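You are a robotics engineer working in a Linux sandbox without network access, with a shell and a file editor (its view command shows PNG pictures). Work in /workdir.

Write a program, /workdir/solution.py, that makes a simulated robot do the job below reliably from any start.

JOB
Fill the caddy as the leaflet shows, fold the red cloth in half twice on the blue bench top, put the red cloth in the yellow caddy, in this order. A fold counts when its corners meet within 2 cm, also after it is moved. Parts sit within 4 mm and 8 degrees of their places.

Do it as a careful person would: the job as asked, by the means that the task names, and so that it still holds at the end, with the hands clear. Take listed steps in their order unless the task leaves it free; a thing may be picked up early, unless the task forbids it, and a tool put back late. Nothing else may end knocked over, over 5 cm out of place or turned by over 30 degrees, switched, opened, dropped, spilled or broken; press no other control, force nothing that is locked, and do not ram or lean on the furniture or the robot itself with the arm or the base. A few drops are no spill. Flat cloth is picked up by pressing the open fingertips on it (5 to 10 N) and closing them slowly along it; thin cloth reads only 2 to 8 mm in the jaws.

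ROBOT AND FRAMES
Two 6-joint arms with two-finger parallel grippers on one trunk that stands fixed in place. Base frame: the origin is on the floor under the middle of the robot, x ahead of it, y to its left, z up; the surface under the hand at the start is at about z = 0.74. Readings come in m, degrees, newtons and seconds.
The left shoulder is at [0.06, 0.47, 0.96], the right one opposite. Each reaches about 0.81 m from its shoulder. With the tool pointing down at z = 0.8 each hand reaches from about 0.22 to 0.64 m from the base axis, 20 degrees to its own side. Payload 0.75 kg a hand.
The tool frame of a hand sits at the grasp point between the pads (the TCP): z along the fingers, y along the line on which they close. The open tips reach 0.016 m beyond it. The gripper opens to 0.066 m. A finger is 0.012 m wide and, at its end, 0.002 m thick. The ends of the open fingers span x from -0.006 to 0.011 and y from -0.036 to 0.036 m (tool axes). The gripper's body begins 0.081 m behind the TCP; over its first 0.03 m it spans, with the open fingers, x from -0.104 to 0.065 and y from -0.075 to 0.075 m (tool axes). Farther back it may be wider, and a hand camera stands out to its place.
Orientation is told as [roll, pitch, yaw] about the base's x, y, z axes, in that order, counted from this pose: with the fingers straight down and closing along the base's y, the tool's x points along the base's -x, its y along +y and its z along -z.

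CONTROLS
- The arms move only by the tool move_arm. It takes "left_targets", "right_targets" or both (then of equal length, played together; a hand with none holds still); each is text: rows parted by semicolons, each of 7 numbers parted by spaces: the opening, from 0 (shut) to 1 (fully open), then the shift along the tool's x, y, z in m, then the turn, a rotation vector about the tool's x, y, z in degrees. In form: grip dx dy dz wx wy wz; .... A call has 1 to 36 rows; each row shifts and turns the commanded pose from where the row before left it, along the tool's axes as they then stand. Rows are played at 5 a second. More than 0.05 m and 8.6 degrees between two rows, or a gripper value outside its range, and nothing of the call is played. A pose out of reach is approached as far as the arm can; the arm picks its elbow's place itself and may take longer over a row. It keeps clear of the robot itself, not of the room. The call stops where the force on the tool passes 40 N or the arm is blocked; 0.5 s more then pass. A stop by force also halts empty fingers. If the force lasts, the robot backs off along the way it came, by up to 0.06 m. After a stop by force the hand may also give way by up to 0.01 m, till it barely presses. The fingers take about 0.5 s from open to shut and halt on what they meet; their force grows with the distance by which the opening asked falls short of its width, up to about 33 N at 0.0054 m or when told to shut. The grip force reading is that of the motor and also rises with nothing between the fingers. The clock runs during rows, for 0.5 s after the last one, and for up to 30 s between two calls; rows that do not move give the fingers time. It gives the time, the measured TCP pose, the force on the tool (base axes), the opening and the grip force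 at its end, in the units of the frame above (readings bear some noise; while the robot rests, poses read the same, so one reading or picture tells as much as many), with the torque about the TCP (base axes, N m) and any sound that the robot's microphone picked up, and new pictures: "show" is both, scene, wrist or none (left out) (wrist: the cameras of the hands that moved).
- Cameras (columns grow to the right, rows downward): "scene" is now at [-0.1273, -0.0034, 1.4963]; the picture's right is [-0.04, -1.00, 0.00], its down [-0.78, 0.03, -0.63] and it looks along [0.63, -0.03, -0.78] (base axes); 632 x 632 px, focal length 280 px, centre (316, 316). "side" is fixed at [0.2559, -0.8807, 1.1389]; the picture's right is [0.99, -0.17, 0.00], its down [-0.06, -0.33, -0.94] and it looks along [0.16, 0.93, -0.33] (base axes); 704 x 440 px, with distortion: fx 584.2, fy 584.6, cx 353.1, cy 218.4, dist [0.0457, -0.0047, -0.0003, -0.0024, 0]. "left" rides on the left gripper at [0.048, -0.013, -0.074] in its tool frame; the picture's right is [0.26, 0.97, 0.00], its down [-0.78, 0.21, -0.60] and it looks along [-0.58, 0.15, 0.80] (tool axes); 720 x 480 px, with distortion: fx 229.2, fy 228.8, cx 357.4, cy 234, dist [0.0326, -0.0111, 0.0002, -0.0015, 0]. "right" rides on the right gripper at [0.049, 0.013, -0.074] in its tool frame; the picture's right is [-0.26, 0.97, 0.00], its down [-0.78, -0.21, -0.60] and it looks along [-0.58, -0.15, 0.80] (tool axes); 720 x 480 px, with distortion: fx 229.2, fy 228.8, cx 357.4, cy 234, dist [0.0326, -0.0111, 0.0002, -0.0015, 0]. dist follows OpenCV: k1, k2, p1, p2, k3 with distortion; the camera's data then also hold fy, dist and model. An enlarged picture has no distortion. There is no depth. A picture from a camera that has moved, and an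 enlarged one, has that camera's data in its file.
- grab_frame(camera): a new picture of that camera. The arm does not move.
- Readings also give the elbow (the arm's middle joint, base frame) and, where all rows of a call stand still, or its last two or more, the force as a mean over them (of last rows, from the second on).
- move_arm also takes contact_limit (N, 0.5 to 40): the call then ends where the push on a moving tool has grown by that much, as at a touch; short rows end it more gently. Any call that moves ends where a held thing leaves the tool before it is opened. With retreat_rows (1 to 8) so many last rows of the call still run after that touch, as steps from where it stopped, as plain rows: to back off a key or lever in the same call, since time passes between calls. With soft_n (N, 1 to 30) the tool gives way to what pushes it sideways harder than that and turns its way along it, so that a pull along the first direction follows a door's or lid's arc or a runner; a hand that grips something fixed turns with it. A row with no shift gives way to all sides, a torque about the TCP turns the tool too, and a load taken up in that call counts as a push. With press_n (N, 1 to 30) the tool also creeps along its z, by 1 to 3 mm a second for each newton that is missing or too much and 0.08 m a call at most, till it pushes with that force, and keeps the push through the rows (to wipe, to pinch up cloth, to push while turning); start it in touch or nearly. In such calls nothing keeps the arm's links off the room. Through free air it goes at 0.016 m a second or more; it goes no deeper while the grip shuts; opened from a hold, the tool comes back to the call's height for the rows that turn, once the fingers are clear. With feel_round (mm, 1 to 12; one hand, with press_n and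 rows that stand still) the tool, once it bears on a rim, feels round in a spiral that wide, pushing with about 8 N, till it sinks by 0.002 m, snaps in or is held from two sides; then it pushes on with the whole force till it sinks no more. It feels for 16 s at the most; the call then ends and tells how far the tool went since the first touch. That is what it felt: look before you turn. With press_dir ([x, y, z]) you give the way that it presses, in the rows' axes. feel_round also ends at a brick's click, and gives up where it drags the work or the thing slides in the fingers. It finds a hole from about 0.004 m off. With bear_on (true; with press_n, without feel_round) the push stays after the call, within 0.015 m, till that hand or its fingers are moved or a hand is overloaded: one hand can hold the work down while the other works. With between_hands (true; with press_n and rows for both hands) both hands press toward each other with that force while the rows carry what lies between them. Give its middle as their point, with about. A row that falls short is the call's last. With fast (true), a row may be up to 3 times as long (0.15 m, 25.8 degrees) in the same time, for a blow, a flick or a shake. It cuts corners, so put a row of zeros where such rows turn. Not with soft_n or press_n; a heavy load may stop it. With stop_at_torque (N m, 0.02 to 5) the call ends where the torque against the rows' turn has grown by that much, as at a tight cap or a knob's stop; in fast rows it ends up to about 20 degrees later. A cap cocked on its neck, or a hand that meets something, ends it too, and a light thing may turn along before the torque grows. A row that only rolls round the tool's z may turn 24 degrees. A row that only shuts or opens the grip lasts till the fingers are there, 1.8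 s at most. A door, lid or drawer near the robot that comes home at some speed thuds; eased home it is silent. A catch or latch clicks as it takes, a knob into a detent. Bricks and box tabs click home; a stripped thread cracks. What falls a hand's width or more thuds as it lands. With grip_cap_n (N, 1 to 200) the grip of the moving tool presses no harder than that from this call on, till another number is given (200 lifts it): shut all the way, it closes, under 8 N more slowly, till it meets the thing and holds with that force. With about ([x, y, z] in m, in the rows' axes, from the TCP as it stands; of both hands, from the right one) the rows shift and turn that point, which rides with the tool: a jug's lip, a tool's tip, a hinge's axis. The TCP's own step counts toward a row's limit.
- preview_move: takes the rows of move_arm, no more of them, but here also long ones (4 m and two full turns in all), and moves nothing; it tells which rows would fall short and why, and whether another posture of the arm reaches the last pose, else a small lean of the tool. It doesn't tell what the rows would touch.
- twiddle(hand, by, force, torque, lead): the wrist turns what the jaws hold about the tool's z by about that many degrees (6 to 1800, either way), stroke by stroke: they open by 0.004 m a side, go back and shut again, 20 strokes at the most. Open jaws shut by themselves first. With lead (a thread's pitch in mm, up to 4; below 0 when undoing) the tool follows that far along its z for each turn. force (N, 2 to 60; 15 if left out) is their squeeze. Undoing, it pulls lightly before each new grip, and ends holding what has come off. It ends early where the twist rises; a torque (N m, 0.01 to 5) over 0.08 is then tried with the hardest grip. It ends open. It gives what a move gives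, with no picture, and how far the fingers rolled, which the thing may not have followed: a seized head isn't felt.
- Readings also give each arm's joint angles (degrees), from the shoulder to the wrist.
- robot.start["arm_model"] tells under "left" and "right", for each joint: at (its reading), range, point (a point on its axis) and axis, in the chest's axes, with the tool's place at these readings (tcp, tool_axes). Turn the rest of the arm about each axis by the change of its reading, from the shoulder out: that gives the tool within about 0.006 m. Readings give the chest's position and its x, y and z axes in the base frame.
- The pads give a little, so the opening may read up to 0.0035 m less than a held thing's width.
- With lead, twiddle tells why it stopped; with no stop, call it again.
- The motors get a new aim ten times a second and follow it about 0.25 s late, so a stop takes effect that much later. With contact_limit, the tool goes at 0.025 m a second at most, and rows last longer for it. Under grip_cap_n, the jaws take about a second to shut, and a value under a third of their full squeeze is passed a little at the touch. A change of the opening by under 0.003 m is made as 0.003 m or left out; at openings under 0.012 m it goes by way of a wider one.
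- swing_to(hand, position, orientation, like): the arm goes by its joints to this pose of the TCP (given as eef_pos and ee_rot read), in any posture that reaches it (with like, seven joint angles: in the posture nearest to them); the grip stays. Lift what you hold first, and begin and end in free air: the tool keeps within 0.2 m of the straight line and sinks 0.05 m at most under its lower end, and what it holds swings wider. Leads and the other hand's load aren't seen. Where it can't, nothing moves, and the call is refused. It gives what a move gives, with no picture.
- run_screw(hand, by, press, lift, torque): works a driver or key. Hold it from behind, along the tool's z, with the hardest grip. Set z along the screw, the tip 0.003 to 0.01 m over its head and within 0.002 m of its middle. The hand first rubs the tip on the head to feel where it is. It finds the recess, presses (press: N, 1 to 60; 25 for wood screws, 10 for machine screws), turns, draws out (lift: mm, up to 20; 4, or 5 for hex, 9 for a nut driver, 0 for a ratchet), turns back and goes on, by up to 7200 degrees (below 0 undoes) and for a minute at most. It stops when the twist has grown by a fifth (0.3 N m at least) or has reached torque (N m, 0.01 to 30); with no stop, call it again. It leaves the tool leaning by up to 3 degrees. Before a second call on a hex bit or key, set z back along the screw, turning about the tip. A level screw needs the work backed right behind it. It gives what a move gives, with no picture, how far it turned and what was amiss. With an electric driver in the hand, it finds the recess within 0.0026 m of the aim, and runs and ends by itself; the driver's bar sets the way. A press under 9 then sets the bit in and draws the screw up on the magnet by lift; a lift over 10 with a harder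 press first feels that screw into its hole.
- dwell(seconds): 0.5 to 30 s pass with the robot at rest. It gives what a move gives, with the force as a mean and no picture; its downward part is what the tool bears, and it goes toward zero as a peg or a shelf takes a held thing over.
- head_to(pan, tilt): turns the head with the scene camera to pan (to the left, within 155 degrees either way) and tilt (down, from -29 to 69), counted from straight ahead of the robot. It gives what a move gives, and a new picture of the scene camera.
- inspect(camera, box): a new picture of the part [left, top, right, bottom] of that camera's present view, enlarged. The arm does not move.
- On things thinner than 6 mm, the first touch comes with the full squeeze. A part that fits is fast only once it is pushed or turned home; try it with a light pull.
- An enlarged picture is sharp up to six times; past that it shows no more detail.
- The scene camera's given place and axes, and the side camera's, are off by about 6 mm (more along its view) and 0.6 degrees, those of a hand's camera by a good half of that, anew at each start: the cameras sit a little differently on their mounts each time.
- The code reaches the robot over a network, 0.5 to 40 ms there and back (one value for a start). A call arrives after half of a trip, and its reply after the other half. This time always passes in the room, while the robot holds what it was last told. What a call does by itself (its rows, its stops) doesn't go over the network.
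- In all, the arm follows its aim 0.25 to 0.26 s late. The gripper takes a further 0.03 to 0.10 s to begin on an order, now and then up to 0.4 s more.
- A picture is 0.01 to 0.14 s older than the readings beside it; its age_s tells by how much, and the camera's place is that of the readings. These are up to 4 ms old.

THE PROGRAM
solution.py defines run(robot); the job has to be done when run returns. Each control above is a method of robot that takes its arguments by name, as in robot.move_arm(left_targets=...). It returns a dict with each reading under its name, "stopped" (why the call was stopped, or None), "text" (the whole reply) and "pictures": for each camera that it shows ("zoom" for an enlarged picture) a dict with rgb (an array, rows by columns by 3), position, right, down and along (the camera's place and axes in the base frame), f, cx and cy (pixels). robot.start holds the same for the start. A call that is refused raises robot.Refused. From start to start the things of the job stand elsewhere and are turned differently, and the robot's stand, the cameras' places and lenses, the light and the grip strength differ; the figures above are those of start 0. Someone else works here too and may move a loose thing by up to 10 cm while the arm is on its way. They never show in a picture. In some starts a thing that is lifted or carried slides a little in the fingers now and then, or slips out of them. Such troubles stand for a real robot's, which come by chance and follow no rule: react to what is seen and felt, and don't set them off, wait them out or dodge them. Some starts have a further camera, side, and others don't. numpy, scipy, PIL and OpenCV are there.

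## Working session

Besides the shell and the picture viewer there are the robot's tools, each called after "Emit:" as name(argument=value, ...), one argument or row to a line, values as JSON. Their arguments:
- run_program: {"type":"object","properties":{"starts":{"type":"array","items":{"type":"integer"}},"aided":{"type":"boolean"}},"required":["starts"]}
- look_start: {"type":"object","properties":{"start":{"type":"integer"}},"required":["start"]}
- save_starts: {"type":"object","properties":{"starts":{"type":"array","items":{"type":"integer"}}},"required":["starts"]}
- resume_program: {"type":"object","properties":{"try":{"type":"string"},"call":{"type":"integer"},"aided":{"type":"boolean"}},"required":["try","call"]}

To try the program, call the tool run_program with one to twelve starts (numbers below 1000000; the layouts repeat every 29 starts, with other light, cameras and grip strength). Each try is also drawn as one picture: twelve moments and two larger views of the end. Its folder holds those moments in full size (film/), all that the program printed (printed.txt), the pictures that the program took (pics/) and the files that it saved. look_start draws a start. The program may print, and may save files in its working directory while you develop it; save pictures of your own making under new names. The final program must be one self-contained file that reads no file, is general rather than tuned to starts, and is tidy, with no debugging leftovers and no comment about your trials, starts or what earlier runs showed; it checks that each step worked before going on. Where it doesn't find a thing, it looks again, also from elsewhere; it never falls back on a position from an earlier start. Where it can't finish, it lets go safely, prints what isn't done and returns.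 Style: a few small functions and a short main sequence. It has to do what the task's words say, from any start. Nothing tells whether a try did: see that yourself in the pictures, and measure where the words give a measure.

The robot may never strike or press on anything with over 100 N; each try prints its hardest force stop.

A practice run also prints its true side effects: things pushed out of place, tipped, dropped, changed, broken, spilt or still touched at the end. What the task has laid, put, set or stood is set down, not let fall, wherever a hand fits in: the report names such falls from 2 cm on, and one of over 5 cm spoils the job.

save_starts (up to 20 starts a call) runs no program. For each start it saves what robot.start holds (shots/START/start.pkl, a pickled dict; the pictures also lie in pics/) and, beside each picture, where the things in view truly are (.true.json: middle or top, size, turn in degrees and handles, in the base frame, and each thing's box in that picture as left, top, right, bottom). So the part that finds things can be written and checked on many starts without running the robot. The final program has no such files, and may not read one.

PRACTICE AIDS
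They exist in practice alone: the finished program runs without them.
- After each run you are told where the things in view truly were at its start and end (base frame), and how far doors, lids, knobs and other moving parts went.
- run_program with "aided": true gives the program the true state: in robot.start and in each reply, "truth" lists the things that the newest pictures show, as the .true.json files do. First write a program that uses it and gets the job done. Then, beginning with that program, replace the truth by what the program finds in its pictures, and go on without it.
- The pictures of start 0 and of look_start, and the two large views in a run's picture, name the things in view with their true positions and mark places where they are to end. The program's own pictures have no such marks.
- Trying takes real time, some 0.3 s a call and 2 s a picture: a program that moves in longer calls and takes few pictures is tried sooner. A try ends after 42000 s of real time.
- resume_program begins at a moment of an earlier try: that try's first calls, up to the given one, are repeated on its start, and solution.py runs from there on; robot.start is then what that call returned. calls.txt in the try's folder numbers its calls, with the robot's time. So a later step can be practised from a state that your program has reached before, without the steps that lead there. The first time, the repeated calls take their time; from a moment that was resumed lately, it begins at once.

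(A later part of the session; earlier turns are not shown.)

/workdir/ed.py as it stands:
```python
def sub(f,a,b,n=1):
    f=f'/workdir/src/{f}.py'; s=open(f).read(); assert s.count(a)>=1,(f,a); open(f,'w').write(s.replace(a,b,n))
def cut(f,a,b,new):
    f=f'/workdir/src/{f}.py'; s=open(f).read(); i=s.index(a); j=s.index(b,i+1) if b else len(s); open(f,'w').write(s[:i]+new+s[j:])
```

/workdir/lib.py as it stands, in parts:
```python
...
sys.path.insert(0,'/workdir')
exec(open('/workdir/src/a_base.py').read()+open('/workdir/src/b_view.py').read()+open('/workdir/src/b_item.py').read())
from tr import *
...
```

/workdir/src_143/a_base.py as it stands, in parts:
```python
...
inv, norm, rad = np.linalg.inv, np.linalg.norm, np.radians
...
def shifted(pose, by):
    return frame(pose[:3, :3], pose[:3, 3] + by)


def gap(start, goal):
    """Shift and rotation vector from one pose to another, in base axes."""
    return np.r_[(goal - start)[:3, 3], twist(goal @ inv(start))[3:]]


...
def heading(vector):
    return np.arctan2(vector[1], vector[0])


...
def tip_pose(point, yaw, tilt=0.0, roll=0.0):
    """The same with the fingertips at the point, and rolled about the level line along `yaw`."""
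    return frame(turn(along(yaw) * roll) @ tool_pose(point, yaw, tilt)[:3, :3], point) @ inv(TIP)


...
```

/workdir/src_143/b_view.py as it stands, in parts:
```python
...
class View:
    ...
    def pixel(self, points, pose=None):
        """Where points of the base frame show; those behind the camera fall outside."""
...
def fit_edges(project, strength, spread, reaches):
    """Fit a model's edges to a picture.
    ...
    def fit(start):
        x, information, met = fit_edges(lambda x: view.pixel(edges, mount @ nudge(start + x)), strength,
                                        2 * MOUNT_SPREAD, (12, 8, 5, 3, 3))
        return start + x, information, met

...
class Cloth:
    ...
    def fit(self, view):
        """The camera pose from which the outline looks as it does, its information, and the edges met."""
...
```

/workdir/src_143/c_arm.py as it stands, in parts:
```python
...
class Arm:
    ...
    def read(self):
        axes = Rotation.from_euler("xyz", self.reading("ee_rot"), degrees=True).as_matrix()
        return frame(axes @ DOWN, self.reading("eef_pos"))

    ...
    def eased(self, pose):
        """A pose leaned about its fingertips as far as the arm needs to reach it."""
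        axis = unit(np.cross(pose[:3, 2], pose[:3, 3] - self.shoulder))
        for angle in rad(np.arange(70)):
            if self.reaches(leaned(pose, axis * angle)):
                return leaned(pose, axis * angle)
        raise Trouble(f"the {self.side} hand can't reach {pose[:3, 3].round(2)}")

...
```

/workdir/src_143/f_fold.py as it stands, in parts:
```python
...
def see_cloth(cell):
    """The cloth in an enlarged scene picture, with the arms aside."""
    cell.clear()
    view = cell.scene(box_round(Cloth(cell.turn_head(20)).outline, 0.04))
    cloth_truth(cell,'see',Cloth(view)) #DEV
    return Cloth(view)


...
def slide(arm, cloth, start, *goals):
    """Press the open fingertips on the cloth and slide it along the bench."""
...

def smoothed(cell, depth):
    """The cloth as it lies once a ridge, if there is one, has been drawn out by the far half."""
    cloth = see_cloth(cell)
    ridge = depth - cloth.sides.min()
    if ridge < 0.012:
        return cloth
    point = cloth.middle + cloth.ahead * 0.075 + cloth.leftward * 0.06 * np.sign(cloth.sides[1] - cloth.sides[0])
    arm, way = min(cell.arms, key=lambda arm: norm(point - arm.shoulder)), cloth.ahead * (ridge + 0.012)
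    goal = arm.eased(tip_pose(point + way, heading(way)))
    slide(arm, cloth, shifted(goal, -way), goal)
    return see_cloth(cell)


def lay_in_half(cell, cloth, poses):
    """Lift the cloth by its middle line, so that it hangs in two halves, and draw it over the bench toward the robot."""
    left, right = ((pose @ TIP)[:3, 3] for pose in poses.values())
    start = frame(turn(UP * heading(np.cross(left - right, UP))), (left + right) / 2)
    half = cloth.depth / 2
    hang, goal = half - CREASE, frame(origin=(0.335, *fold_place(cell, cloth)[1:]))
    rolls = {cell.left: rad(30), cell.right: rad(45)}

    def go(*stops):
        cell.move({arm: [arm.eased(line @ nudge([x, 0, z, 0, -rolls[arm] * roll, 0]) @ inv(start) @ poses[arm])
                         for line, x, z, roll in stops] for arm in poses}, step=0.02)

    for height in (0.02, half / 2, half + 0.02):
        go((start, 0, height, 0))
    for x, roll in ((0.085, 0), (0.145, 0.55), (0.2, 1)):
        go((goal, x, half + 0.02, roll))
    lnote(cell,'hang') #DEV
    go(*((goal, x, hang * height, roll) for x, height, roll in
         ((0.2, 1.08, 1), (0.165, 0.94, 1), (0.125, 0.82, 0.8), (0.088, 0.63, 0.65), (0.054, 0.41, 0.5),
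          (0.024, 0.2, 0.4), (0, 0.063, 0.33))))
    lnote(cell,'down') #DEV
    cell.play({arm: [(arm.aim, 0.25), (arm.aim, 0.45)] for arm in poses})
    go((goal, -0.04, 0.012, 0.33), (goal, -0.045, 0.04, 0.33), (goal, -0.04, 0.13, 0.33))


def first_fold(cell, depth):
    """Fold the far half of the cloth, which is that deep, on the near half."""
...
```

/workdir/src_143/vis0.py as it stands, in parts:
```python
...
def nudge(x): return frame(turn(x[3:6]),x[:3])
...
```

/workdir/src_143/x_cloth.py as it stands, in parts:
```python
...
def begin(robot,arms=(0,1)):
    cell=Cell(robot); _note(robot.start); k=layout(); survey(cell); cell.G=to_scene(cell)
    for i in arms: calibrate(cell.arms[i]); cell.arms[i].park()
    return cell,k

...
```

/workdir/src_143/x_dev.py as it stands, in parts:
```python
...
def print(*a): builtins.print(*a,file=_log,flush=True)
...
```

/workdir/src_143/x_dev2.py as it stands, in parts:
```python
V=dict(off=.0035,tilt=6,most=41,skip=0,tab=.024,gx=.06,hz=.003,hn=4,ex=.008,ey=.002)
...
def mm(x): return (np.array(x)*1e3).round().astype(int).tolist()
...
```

```bash
cd /workdir && sed -n '/^class Cloth/,/^def find_brink/p' src/b_view.py src/b_item.py | grep -v DEV; sed -n '/^def fit_edges/,/^def /p;/^def fit_eye/,/^def /p' src/b_view.py; grep -n -B3 -A3 "print('sight'" src/f_fold.py;  python3 - <<'E'
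import glob,re
for f in sorted(glob.glob('/workdir/runs/1[3-9][0-9]_*/log.txt')):
    t=open(f).read()
    if 'SAVE fold1' not in t or 'SAVE fill' not in t: continue
    m=re.findall(r'sight (\w)\w+ (\d+) (\d+) \[ *(\S+) +(\S+) +(\S+)',t.split('SAVE fill')[1].split('SAVE fold1')[0])
    if any(int(x[1])<75 for x in m): print(f[14:-8],[(x[0],int(x[1]),*[round(float(y)) for y in x[3:]]) for x in m])
E
```

```text
class Cloth:
    """The cloth as a picture shows it. Its corners go near left, near right, far right, far left."""

    def __init__(self, view):
        self.outline = view.outline(redness(view.rgb) > 0.2, BENCH + 0.002)
        angle = rad((cv2.minAreaRect(self.outline[:, :2].astype(np.float32))[2] + 45) % 90 - 45)
        self.corners = np.array([self.outline[np.argmax(self.outline @ along(angle + way))]
                                 for way in rad([135, 225, 315, 45])])
        self.middle = self.corners.mean(0)
        self.leftward = unit(self.corners[0] - self.corners[1])
        self.ahead = np.cross(self.leftward, UP)
        self.width = norm(self.corners[0] - self.corners[1])
        self.sides = norm(self.corners[[3, 2]] - self.corners[[0, 1]], axis=1)
        self.depth = self.sides.max()

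    def rim(self, point, way):
        """Where the outline is met from a point within it, along a way."""
        offsets = self.outline - point
        ahead = offsets[(np.abs(offsets @ np.cross(UP, way)) < 0.02) & (offsets @ way > 0)] @ way
        if not len(ahead):
            raise Trouble("the cloth is out of shape")
        return point + way * np.median(ahead)

    def side_frame(self, right, length):
        """A frame at a right corner, with its y along the near or far side there, fitted over some length."""
        across, onward = ((self.outline - self.corners[right]) @ way for way in (self.leftward, self.ahead))
        side = (np.abs(onward) < 0.035) & (across > 0.02) & (across < length)
        if side.sum() < 10:
            raise Trouble("the cloth is out of shape")
        return on_bench(self.corner(right), heading(self.ahead) - np.polyfit(across[side], onward[side], 1)[0])

    def corner(self, which, later=None):
        """A corner of the box that holds all the layers there, in this picture or a later one."""
        ways, outline = np.array([self.ahead, self.leftward]), (Cloth(later) if later else self).outline
        ways *= np.sign(ways @ (self.corners[which] - self.middle))[:, None]
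        corner = outline[np.argmax(outline @ ways.sum(0))]
        near = outline[norm(outline - corner, axis=1) < 0.04]
        return np.percentile(near @ ways.T, 92, axis=0) @ ways + UP * BENCH

    def shows(self, view):
        """Whether another picture has red all over the cloth's inner part, wherever no finger hides it."""
        rgb = sample(view.rgb, view.pixel(0.7 * self.outline[None] + 0.3 * self.middle))
        red = redness(rgb)[rgb.max(-1) > 70] > 0.2
        return red.sum() > 0.9 * len(red)

    def fit(self, view):
        """The camera pose from which the outline looks as it does, its information, and the edges met."""
        red, edges = redness(view.rgb), np.stack([self.outline[:-12:8], self.outline[12::8]])

        def strength(pixels):
            rows = sample(red, pixels)
            return (rows[:, :-4] - rows[:, 4:]) / 0.1 * (sample(view.rgb.max(2), pixels)[:, 4:] > 70)

        x, information, met = fit_edges(lambda x: view.pixel(edges, view.pose @ nudge(x)),
                                        strength, np.repeat([0.008, 0.015], 3), (24, 12, 6, 4))
        return view.pose @ nudge(x), information, met


def find_brink(view, xs, ys):
def fit_edges(project, strength, spread, reaches):
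    """Fit a model's edges to a picture.

    project(x) gives the edges' ends in pixels, strength(pixels) the step across them along
    rows of pixels; spread is the prior's deviation of x. Gives x, its information matrix and
    which edges were met.
    """
    x, prior = np.zeros(len(spread)), np.diag(1 / np.square(spread))
    for reach in reaches:
        middle, normal = middles(project(x))
        steps = np.arange(-reach - 2, reach + 2.1, 0.5)
        step = np.nan_to_num(strength(middle[:, None] + steps[:, None] * normal[:, None]))
        peaks = (step[:, 1:-1] > 1) & (step[:, 1:-1] >= np.maximum(step[:, :-2], step[:, 2:]))
        steps, seen = steps[2:-2], peaks.any(1)
        best = np.argmax(peaks * (step * np.exp(-0.5 * (steps / reach) ** 2))[:, 1:-1], 1) + 1
        before, peak, after = (step[np.arange(len(step)), best + i] for i in (-1, 0, 1))
        fine = 0.25 * np.clip((before - after) / np.minimum(before - 2 * peak + after, -1e-6), -2, 2)
        found = middle + (steps[best] + fine)[:, None] * normal
        for scale in reach / np.array([3, 3, 5, 5]):
            miss, slope = slopes(lambda y: ((project(y).mean(0) - found) * normal).sum(1), x)
            weight = seen / (2 * scale * (1 + (miss / scale) ** 2)) ** 2
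            information = slope.T @ (slope * weight[:, None])
            x = x - np.linalg.solve(information + prior, slope.T @ (weight * miss) + prior @ x)
    return x, information, seen & (np.abs(miss) < reaches[-1] / 3)


def fit_fingers(view, mount):
23-    arm.jaws(1)
24-    view = arm.look()
25-    eye, information, met = cloth.fit(view)
26:    print('sight',arm.side,met.sum(),len(met),(gap(arm.eye(),eye)*U).round(1),cloth.shows(view)) #DEV
27-    if met.sum() >= 25 and norm(gap(view.pose, eye)[:3]) < 0.025:
28-        arm.doubt[[12, 13], [12, 13]] += 0.003 ** 2
29-        arm.learn_eye(eye, information)
134_start240 [('l', 54, -3, -2, -1), ('l', 100, 1, -2, -2), ('r', 106, -2, 0, -1)]
134_start245 [('l', 55, 2, 1, 1), ('l', 103, 4, -1, -1), ('r', 107, 2, 3, 0)]
134_start249 [('l', 54, 3, 1, 1), ('l', 110, 2, 1, 0), ('r', 110, 2, 2, -1)]
134_start250 [('l', 51, -3, 1, 2), ('l', 109, 0, -3, 0), ('r', 106, -5, 2, -2)]
136_start240 [('l', 54, -3, -2, -1), ('l', 103, 1, -2, -2), ('r', 110, -2, 0, -1)]
136_start251 [('l', 118, 2, -4, -3), ('r', 118, -3, 1, -2), ('l', 114, 1, 0, -2), ('r', 121, 0, 0, 0), ('l', 58, -1, 0, -1), ('l', 114, 2, 2, 1), ('r', 110, 0, 0, 0)]
136_start258 [('l', 57, 2, 1, -2), ('l', 104, 1, 0, -1), ('r', 109, -2, 3, -2)]
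137_start261 [('l', 59, 7, 4, 2), ('l', 55, -1, 1, 0), ('l', 108, 2, 1, 0), ('r', 110, 2, 6, 2)]
137_start262 [('l', 51, -3, 0, 0), ('l', 115, 1, -2, 1), ('r', 116, -4, 2, 0)]
137_start266 [('l', 52, -2, -3, -2), ('l', 111, 0, -2, 0), ('r', 113, -2, 0, -2)]
137_start269 [('l', 56, -2, 2, 0), ('l', 104, 1, 0, -1), ('r', 106, -2, 4, -2)]
138_start258 [('l', 57, -1, 1, -2), ('l', 105, -1, 0, -1), ('r', 110, -2, 3, -1)]
138_start266 [('l', 52, -2, -3, -2), ('l', 109, -1, -2, -1), ('r', 111, 0, 0, -2)]
138_start274 [('l', 55, 0, 0, 1), ('l', 102, -1, -2, 0), ('r', 106, 1, 1, -1)]
138_start278 [('l', 54, 2, 1, 0), ('l', 111, 3, 1, -1), ('r', 105, 2, 4, -2)]
144_start287 [('l', 56, 0, -1, 0), ('l', 109, 0, 0, 0), ('r', 116, -4, 1, 0)]
144_start291 [('l', 51, 2, 3, -2), ('l', 111, 2, -2, 0), ('r', 110, 1, 5, -2)]
144_start292 [('l', 70, -6, -2, 1), ('r', 109, -1, 1, 2)]
145_start295 [('l', 51, 0, 1, -1), ('l', 105, -3, -3, 0), ('r', 108, 2, 3, -3)]
145_start298 [('l', 54, -5, 0, 0), ('l', 107, 2, -1, -1), ('r', 106, -4, 2, -1)]
145_start303 [('l', 54, 3, -2, 1), ('l', 106, 2, -2, 0), ('r', 107, 2, 0, -1), ('l', 103, 1, 0, 0), ('r', 107, 1, 0, 0)]
145_start304 [('l', 34, 9, -7, 5), ('r', 103, 4, 1, -1), ('l', 106, 11, -6, -7), ('r', 106, 2, 0, 0), ('l', 62, 5, -4, -3), ('l', 102, -4, 4, -3), ('r', 103, 1, 0, 1), ('l', 57, 3, -3, -1), ('l', 97, -3, 4, -2), ('r', 97, 0, 0, 1)]
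```

```bash
cd /workdir && grep -n -A16 '^def smoothed' src/f_fold.py | grep DEV; cat > p12.py <<'E'
from ed import *
M='b_view' if 'class Cloth' in open('/workdir/src/b_view.py').read() else 'b_item'
sub(M,'''        x, information, met = fit_edges(lambda x: view.pixel(edges, view.pose @ nudge(x)),
                                        strength, np.repeat([0.008, 0.015], 3), (24, 12, 6, 4))
''','''        fits = [fit_edges(lambda x: view.pixel(edges, view.pose @ nudge(x)), strength, np.repeat([0.008, 0.015], 3),
                          (*wide, 24, 12, 6, 4)) for wide in ((), (50, 36, 24))]
        x, information, met = max(fits, key=lambda fit: fit[2].sum())
''')
sub('f_fold','norm(gap(view.pose, eye)[:3]) < 0.025','norm(gap(view.pose, eye)[:3]) < 0.03')
cut('f_fold','def smoothed','def lay_in_half','''def smoothed(cell, depth):
    """The cloth as it lies once a ridge, if there is one, has been drawn out by the far half."""
    cloth = see_cloth(cell)
    for _ in range(3):
        ridges = depth - cloth.sides
        print('ridges',mm(ridges)) #DEV
        if ridges.max() < 0.011:
            break
        point = cloth.middle + cloth.ahead * 0.075 + cloth.leftward * V.get('so',0.13) * np.clip((ridges[0] - ridges[1]) / ridges.max() * 2, -1, 1)
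        arm, way = min(cell.arms, key=lambda arm: norm(point - arm.shoulder)), cloth.ahead * (ridges.max() + 0.012)
        goal = arm.eased(tip_pose(point + way, heading(way)))
        slide(arm, cloth, shifted(goal, -way), goal)
        cloth = see_cloth(cell)
    return cloth


''')
E
python3 p12.py; cat > src/m3.py <<'E'
@guarded
def run(robot):
    global pinched_evenly
    cell,k=begin(robot); real=pinched_evenly; n=[0]
    def fake(*a):
        n[0]+=1; return real(*a) and n[0]>2
    pinched_evenly=fake
    flat=see_cloth(cell); first_fold(cell,flat.depth); see_cloth(cell)
E
./mk.sh d_fill e_haul f_fold x_dev x_dev2 m3; grep -h -A1 '^C see' runs/14[45]*/log.txt | grep -A1 'pairs 29[89] 29[89]' | grep -o 'size \[[0-9]*' | sort | uniq -c
```

```text
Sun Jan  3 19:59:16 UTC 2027
      8 size [296
     16 size [297
     12 size [298
      2 size [299
      1 size [300
      1 size [301
      2 size [303
```

Emit:
run_program(
  starts=[304,302,297,282,289],
  aided=true,
)

```text
start 304: the program ran to its end; ended at 188 s after 133 calls; force stops 0; side effects: none; picture: runs/146_start304/film.png
truly, at the start (base frame, m): red capped bottle middle [0.285, -0.339, 0.782], turned -99.0 degrees; green capped bottle middle [0.22, -0.378, 0.782], turned 176.0 degrees; blue capped bottle middle [0.285, -0.238, 0.782], turned -159.0 degrees; purple capped bottle middle [0.408, -0.484, 0.782], turned 85.0 degrees; small spirit bottle middle [0.252, -0.16, 0.785], turned 67.0 degrees; thermometer case middle [0.606, -0.09, 0.807], turned -92.0 degrees; black labelling marker middle [0.608, -0.042, 0.807], turned -92.0 degrees; red cloth middle [0.387, 0.146, 0.741], its own corners [[0.242, 0.352, 0.741], [0.225, -0.031, 0.742], [0.523, -0.053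, 0.741], [0.54, 0.328, 0.741]], 100% lying open; blue bench top top [0.56, 0.005, 0.74], turned -90.0 degrees; yellow caddy top [0.455, -0.272, 0.745], turned -90.0 degrees; yellow caddy middle [0.455, -0.3, 0.757], turned -90.0 degrees; pen stand middle [0.607, -0.066, 0.755], turned -92.0 degrees
truly, at the end (base frame, m): red capped bottle middle [0.285, -0.339, 0.782], turned -99.0 degrees; green capped bottle middle [0.22, -0.378, 0.782], turned 176.0 degrees; blue capped bottle middle [0.285, -0.238, 0.782], turned -159.0 degrees; purple capped bottle middle [0.408, -0.484, 0.782], turned 85.0 degrees; small spirit bottle middle [0.252, -0.16, 0.785], turned 67.0 degrees; thermometer case middle [0.606, -0.09, 0.807], turned -92.0 degrees; black labelling marker middle [0.608, -0.042, 0.807], turned -92.0 degrees; red cloth middle [0.39, 0.203, 0.742], its own corners [[0.457, 0.404, 0.741], [0.455, 0.023, 0.741], [0.452, 0.006, 0.741], [0.463, 0.388, 0.743]], 53% lying open; blue bench top top [0.56, 0.005, 0.74], turned -90.0 degrees; yellow caddy top [0.455, -0.272, 0.745], turned -90.0 degrees

start 302: the program ran to its end; ended at 177 s after 134 calls; force stops 0; side effects: none; picture: runs/146_start302/film.png
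truly, at the start (base frame, m): red capped bottle middle [0.269, -0.446, 0.782], turned -63.0 degrees; green capped bottle middle [0.274, -0.356, 0.782], turned -107.0 degrees; blue capped bottle middle [0.263, -0.554, 0.782], turned -49.0 degrees; purple capped bottle middle [0.42, -0.227, 0.782], turned 9.0 degrees; small spirit bottle middle [0.35, -0.222, 0.785], turned 122.0 degrees; thermometer case middle [0.643, -0.229, 0.807], turned -94.0 degrees; black labelling marker middle [0.646, -0.181, 0.807], turned -94.0 degrees; red cloth middle [0.415, 0.072, 0.741], its own corners [[0.259, 0.269, 0.741], [0.263, -0.113, 0.742], [0.562, -0.119, 0.741], [0.558, 0.263, 0.741]], 100% lying open; blue bench top top [0.56, -0.095, 0.74], turned -90.0 degrees; yellow caddy top [0.467, -0.477, 0.745], turned 75.0 degrees; yellow caddy middle [0.474, -0.45, 0.757], turned 75.0 degrees; leaflet middle [0.682, 0.089, 0.873], turned -89.0 degrees; pen stand middle [0.645, -0.205, 0.755], turned -94.0 degrees
truly, at the end (base frame, m): red capped bottle middle [0.269, -0.446, 0.782], turned -63.0 degrees; green capped bottle middle [0.274, -0.356, 0.782], turned -107.0 degrees; blue capped bottle middle [0.263, -0.554, 0.782], turned -49.0 degrees; purple capped bottle middle [0.42, -0.227, 0.782], turned 9.0 degrees; small spirit bottle middle [0.35, -0.222, 0.785], turned 122.0 degrees; thermometer case middle [0.643, -0.229, 0.807], turned -94.0 degrees; black labelling marker middle [0.646, -0.181, 0.807], turned -94.0 degrees; red cloth middle [0.402, 0.197, 0.742], its own corners [[0.463, 0.399, 0.741], [0.467, 0.017, 0.741], [0.471, 0.002, 0.741], [0.468, 0.384, 0.743]], 53% lying open; blue bench top top [0.56, -0.095, 0.74], turned -90.0 degrees; yellow caddy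 top [0.467, -0.477, 0.745], turned 75.0 degrees; yellow caddy middle [0.474, -0.45, 0.757], turned 75.0 degrees

start 297: the program ran to its end; ended at 179 s after 133 calls; force stops 0; side effects: none; picture: runs/146_start297/film.png
truly, at the start (base frame, m): red capped bottle middle [0.364, -0.163, 0.782], turned 6.0 degrees; green capped bottle middle [0.26, -0.416, 0.782], turned 12.0 degrees; blue capped bottle middle [0.33, -0.567, 0.782], turned -50.0 degrees; purple capped bottle middle [0.254, -0.258, 0.782], turned 51.0 degrees; small spirit bottle middle [0.254, -0.187, 0.785], turned 55.0 degrees; thermometer case middle [0.611, -0.166, 0.807], turned -106.0 degrees; black labelling marker middle [0.625, -0.12, 0.807], turned -106.0 degrees; red cloth middle [0.384, 0.06, 0.741], its own corners [[0.226, 0.256, 0.741], [0.234, -0.127, 0.742], [0.533, -0.13, 0.741], [0.525, 0.252, 0.741]], 100% lying open; blue bench top top [0.56, -0.045, 0.74], turned -90.0 degrees; yellow caddy top [0.455, -0.322, 0.745], turned -90.0 degrees; yellow caddy middle [0.455, -0.35, 0.757], turned -90.0 degrees; pen stand middle [0.618, -0.143, 0.755], turned -106.0 degrees
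truly, at the end (base frame, m): red capped bottle middle [0.382, -0.176, 0.782], turned 1.0 degrees; green capped bottle middle [0.26, -0.416, 0.782], turned 12.0 degrees; blue capped bottle middle [0.33, -0.567, 0.782], turned -50.0 degrees; purple capped bottle middle [0.254, -0.258, 0.782], turned 51.0 degrees; small spirit bottle middle [0.254, -0.187, 0.785], turned 55.0 degrees; thermometer case middle [0.611, -0.166, 0.807], turned -106.0 degrees; black labelling marker middle [0.625, -0.12, 0.807], turned -106.0 degrees; red cloth middle [0.404, 0.187, 0.742], its own corners [[0.471, 0.387, 0.741], [0.466, 0.005, 0.741], [0.47, -0.008, 0.742], [0.476, 0.373, 0.742]], 53% lying open; blue bench top top [0.56, -0.045, 0.74], turned -90.0 degrees; yellow caddy top [0.455, -0.322, 0.745], turned -90.0 degrees

start 282: the program ran to its end; ended at 219 s after 179 calls; force stops 0; side effects: none; picture: runs/146_start282/film.png
truly, at the start (base frame, m): red capped bottle middle [0.276, -0.443, 0.782], turned 178.0 degrees; green capped bottle middle [0.284, -0.244, 0.782], turned 101.0 degrees; blue capped bottle middle [0.327, -0.587, 0.782], turned 141.0 degrees; purple capped bottle middle [0.335, -0.172, 0.782], turned 89.0 degrees; small spirit bottle middle [0.439, -0.173, 0.785], turned -179.0 degrees; thermometer case middle [0.614, -0.236, 0.807], turned -87.0 degrees; black labelling marker middle [0.612, -0.188, 0.807], turned -87.0 degrees; red cloth middle [0.377, 0.079, 0.741], its own corners [[0.209, 0.266, 0.741], [0.237, -0.115, 0.742], [0.536, -0.102, 0.741], [0.508, 0.278, 0.741]], 100% lying open; blue bench top top [0.56, -0.045, 0.74], turned -90.0 degrees; yellow caddy top [0.447, -0.434, 0.745], turned 91.0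 degrees; yellow caddy middle [0.447, -0.406, 0.757], turned 91.0 degrees; pen stand middle [0.613, -0.212, 0.755], turned -87.0 degrees; leaflet middle [0.719, 0.143, 0.873], turned -103.0 degrees
truly, at the end (base frame, m): red capped bottle middle [0.276, -0.443, 0.782], turned 178.0 degrees; green capped bottle middle [0.284, -0.244, 0.782], turned 101.0 degrees; blue capped bottle middle [0.327, -0.587, 0.782], turned 141.0 degrees; purple capped bottle middle [0.331, -0.176, 0.782], turned 88.0 degrees; small spirit bottle middle [0.439, -0.173, 0.785], turned -179.0 degrees; thermometer case middle [0.614, -0.236, 0.807], turned -87.0 degrees; black labelling marker middle [0.612, -0.188, 0.807], turned -87.0 degrees; red cloth middle [0.408, 0.197, 0.742], its own corners [[0.468, 0.399, 0.741], [0.478, 0.017, 0.741], [0.474, 0.003, 0.742], [0.477, 0.385, 0.743]], 54% lying open; blue bench top top [0.56, -0.045, 0.74], turned -90.0 degrees; yellow caddy top [0.447, -0.434, 0.745], turned 91.0 degrees; yellow caddy middle [0.447, -0.406, 0.757], turned 91.0 degrees

start 289: the program ran to its end; ended at 216 s after 182 calls; force stops 0; side effects: none; picture: runs/146_start289/film.png
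truly, at the start (base frame, m): red capped bottle middle [0.336, -0.406, 0.782], turned -97.0 degrees; green capped bottle middle [0.446, -0.541, 0.782], turned -136.0 degrees; blue capped bottle middle [0.352, -0.308, 0.782], turned -153.0 degrees; purple capped bottle middle [0.453, -0.121, 0.782], turned -34.0 degrees; small spirit bottle middle [0.337, -0.247, 0.785], turned 89.0 degrees; thermometer case middle [0.589, -0.17, 0.807], turned -99.0 degrees; black labelling marker middle [0.596, -0.122, 0.807], turned -99.0 degrees; red cloth middle [0.419, 0.154, 0.741], its own corners [[0.247, 0.337, 0.741], [0.284, -0.044, 0.742], [0.582, -0.024, 0.741], [0.545, 0.356, 0.741]], 100% lying open; blue bench top top [0.56, 0.005, 0.74], turned -90.0 degrees; yellow caddy top [0.593, -0.339, 0.745], turned -178.0 degrees; pen stand middle [0.593, -0.146, 0.755], turned -99.0 degrees; yellow caddy middle [0.565, -0.34, 0.757], turned -178.0 degrees; leaflet middle [0.758, 0.078, 0.873], turned -88.0 degrees
truly, at the end (base frame, m): red capped bottle middle [0.336, -0.406, 0.782], turned -97.0 degrees; green capped bottle middle [0.446, -0.541, 0.782], turned -136.0 degrees; blue capped bottle middle [0.352, -0.308, 0.782], turned -153.0 degrees; purple capped bottle middle [0.453, -0.121, 0.782], turned -34.0 degrees; small spirit bottle middle [0.337, -0.247, 0.785], turned 89.0 degrees; thermometer case middle [0.589, -0.17, 0.807], turned -99.0 degrees; black labelling marker middle [0.596, -0.122, 0.807], turned -99.0 degrees; red cloth middle [0.398, 0.203, 0.742], its own corners [[0.457, 0.406, 0.741], [0.468, 0.024, 0.741], [0.468, 0.01, 0.741], [0.46, 0.391, 0.743]], 54% lying open; blue bench top top [0.56, 0.005, 0.74], turned -90.0 degrees; yellow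 caddy top [0.593, -0.339, 0.745], turned -178.0 degrees
```

```bash
cd /workdir && cat > st13.py <<'E'
import glob,re,sys
for f in sorted(glob.glob(f'runs/{sys.argv[1]}_*/log.txt')):
    o=[]
    for l in open(f):
        if l.startswith('C see'): o.append('T'+'/'.join(re.search(r'pairs (\d+) (\d+)',l).groups()))
        if l.startswith('ridges'): o.append('r'+l[7:-1].replace(' ',''))
        if l.startswith('slid'): o.append('SLID')
        if l.startswith('sight left'): o.append('s'+l.split()[2])
        if l.startswith('Q |'): o.append('\n   '+l[:-1])
        if l.startswith('drawn') or 'Error' in l or 'Trouble' in l: o.append(l[:-1])
    print(f[5:-8],*o)
E
python3 st13.py 146
```

```text
146_start282 T299/299 T299/299 r[6,0] s110 
   Q | t6 10 [26, 19] =2 g20 | t6 -1 [17, 22] =4 g23 drawn [23, 11] T293/294 r[4,2] s110 
   Q | t6 7 [24, 18] =1 g20 | t6 5 [18, 18] =5 g23 drawn [27, 18] T291/294 r[7,11] s104 
   Q | t6 6 [22, 19] =2 g23 | t6 8 [-2, 0] =9 g0 drawn [24, 9] T291/294 r[8,15] SLID T294/292 r[4,5] s110 
   Q | t6 3 [21, 18] =0 g20 | t6 4 [18, 17] =3 g20 drawn [25, 23] T17/15
146_start289 T299/299 T299/299 r[0,1] s111 
   Q | t6 16 [27, 17] =6 g20 | t6 -2 [17, 25] =6 g23 drawn [28, 16] T290/294 r[10,5] s107 
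   Q | t6 8 [18, 15] =5 g20 | t6 3 [16, 20] =7 g20 drawn [28, 20] T291/282 r[8,15] s42 SLID T288/295 r[11,3] s39 SLID T291/294 r[7,5] s101 
   Q | t6 4 [22, 18] =0 g20 | t8 4 [18, 19] =5 g23 drawn [26, 22] T15/14
146_start297 T299/299 T299/299 r[0,1] s118 
   Q | t6 9 [27, 17] =-2 g25 | t6 -5 [16, 26] =5 g22 drawn [25, 15] T293/294 r[6,5] s112 
   Q | t6 7 [21, 14] =-1 g22 | t6 -6 [13, 25] =6 g22 drawn [27, 15] T291/293 r[8,7] s110 
   Q | t6 5 [23, 16] =-2 g20 | t6 -4 [14, 25] =7 g22 drawn [28, 16] T15/14
146_start302 T299/299 T299/299 r[1,1] s128 
   Q | t6 7 [22, 19] =4 g18 | t6 0 [19, 22] =3 g22 drawn [24, 17] T292/294 r[7,4] s123 
   Q | t6 1 [18, 19] =2 g21 | t6 -3 [16, 21] =2 g21 drawn [22, 17] T290/293 r[10,6] s126 
   Q | t6 2 [18, 18] =1 g19 | t6 -4 [13, 22] =5 g21 drawn [29, 18] T16/16
146_start304 T299/299 T299/299 r[0,0] s106 
   Q | t6 10 [23, 20] =7 g19 | t6 8 [19, 20] =9 g22 drawn [24, 15] T294/296 r[4,9] s103 
   Q | t6 13 [21, 16] =9 g22 | t6 17 [23, 14] =8 g22 drawn [24, 24] T293/293 r[5,4] s103 
   Q | t6 12 [20, 16] =8 g19 | t6 7 [15, 21] =12 g22 drawn [27, 17] T17/17
```

```bash
cd /workdir && grep -n "V\.get\|V\[" src/[a-g]_*.py; cat strip.py; grep -n "def smoothed" -A40 src/f_fold.py
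```

```text
src/f_fold.py:160:        point = cloth.middle + cloth.ahead * 0.075 + cloth.leftward * V.get('so',0.13) * np.clip((ridges[0] - ridges[1]) / ridges.max() * 2, -1, 1)
src/f_fold.py:382:    if V.get('bench'): place=on_bench((.45,.12))@frame(origin=-size/2) #DEV
# strip.py: build the final, self-contained solution.py
import re,subprocess
s=''.join(open(f'/workdir/src/{n}.py').read().rstrip('\n')+'\n\n\n' for n in 'a_base b_view b_item c_arm d_fill e_haul f_fold g_main'.split())
s='\n'.join(l for l in s.split('\n') if '#DEV' not in l).rstrip('\n')+'\n'
open('/workdir/solution.py','w').write(s); compile(s,'s','exec')
print(len(s.split('\n')),'lines; longest',max(map(len,s.split('\n'))),'; leftovers',re.findall(r"\b(?:V\[|TRUTH|keep\(|say\(|mm\()",s))
152:def smoothed(cell, depth):
153-    """The cloth as it lies once a ridge, if there is one, has been drawn out by the far half."""
154-    cloth = see_cloth(cell)
155-    for _ in range(3):
156-        ridges = depth - cloth.sides
157-        print('ridges',mm(ridges)) #DEV
158-        if ridges.max() < 0.011:
159-            break
160-        point = cloth.middle + cloth.ahead * 0.075 + cloth.leftward * V.get('so',0.13) * np.clip((ridges[0] - ridges[1]) / ridges.max() * 2, -1, 1)
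161-        arm, way = min(cell.arms, key=lambda arm: norm(point - arm.shoulder)), cloth.ahead * (ridges.max() + 0.012)
162-        goal = arm.eased(tip_pose(point + way, heading(way)))
163-        slide(arm, cloth, shifted(goal, -way), goal)
164-        cloth = see_cloth(cell)
165-    return cloth
166-
167-
168-def lay_in_half(cell, cloth, poses):
169-    """Lift the cloth by its middle line, so that it hangs in two halves, and draw it over the bench toward the robot."""
170-    left, right = ((pose @ TIP)[:3, 3] for pose in poses.values())
171-    start = frame(turn(UP * heading(np.cross(left - right, UP))), (left + right) / 2)
172-    half = cloth.depth / 2
173-    hang, goal = half - CREASE, frame(origin=(0.335, *fold_place(cell, cloth)[1:]))
174-    rolls = {cell.left: rad(30), cell.right: rad(45)}
175-
176-    def go(*stops):
177-        cell.move({arm: [arm.eased(line @ nudge([x, 0, z, 0, -rolls[arm] * roll, 0]) @ inv(start) @ poses[arm])
178-                         for line, x, z, roll in stops] for arm in poses}, step=0.02)
179-
180-    for height in (0.02, half / 2, half + 0.02):
181-        go((start, 0, height, 0))
182-    for x, roll in ((0.085, 0), (0.145, 0.55), (0.2, 1)):
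183-        go((goal, x, half + 0.02, roll))
184-    lnote(cell,'hang') #DEV
185-    go(*((goal, x, hang * height, roll) for x, height, roll in
186-         ((0.2, 1.08, 1), (0.165, 0.94, 1), (0.125, 0.82, 0.8), (0.088, 0.63, 0.65), (0.054, 0.41, 0.5),
187-          (0.024, 0.2, 0.4), (0, 0.063, 0.33))))
188-    lnote(cell,'down') #DEV
189-    cell.play({arm: [(arm.aim, 0.25), (arm.aim, 0.45)] for arm in poses})
190-    go((goal, -0.04, 0.012, 0.33), (goal, -0.045, 0.04, 0.33), (goal, -0.04, 0.13, 0.33))
191-
192-
```

```bash
cd /workdir && python3 - <<'E'
from ed import *
sub('f_fold',"""        point = cloth.middle + cloth.ahead * 0.075 + cloth.leftward * V.get('so',0.13) * np.clip((ridges[0] - ridges[1]) / ridges.max() * 2, -1, 1)
""","""        side = np.clip((ridges[0] - ridges[1]) / ridges.max() * 2, -1, 1)
        point = cloth.middle + cloth.ahead * 0.075 + cloth.leftward * 0.13 * side
""")
E
cp -r src src_147; python3 strip.py; grep -n "V\.\|lnote\|note(\|truth\|open(\|imwrite\|print(" solution.py; python3 -m pyflakes solution.py 2>&1 | head
```

```text
1882 lines; longest 136 ; leftovers []
1299:            print(f"{trouble}; trying again")
1397:            print(f"{trouble}; trying again")
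1813:            print(f"{trouble}; trying again")
1878:        print("The job is done.")
1881:        print(f"Stopped, because {trouble}. Not done: {', '.join(todo)}.")
python3.13: No module named pyflakes
```

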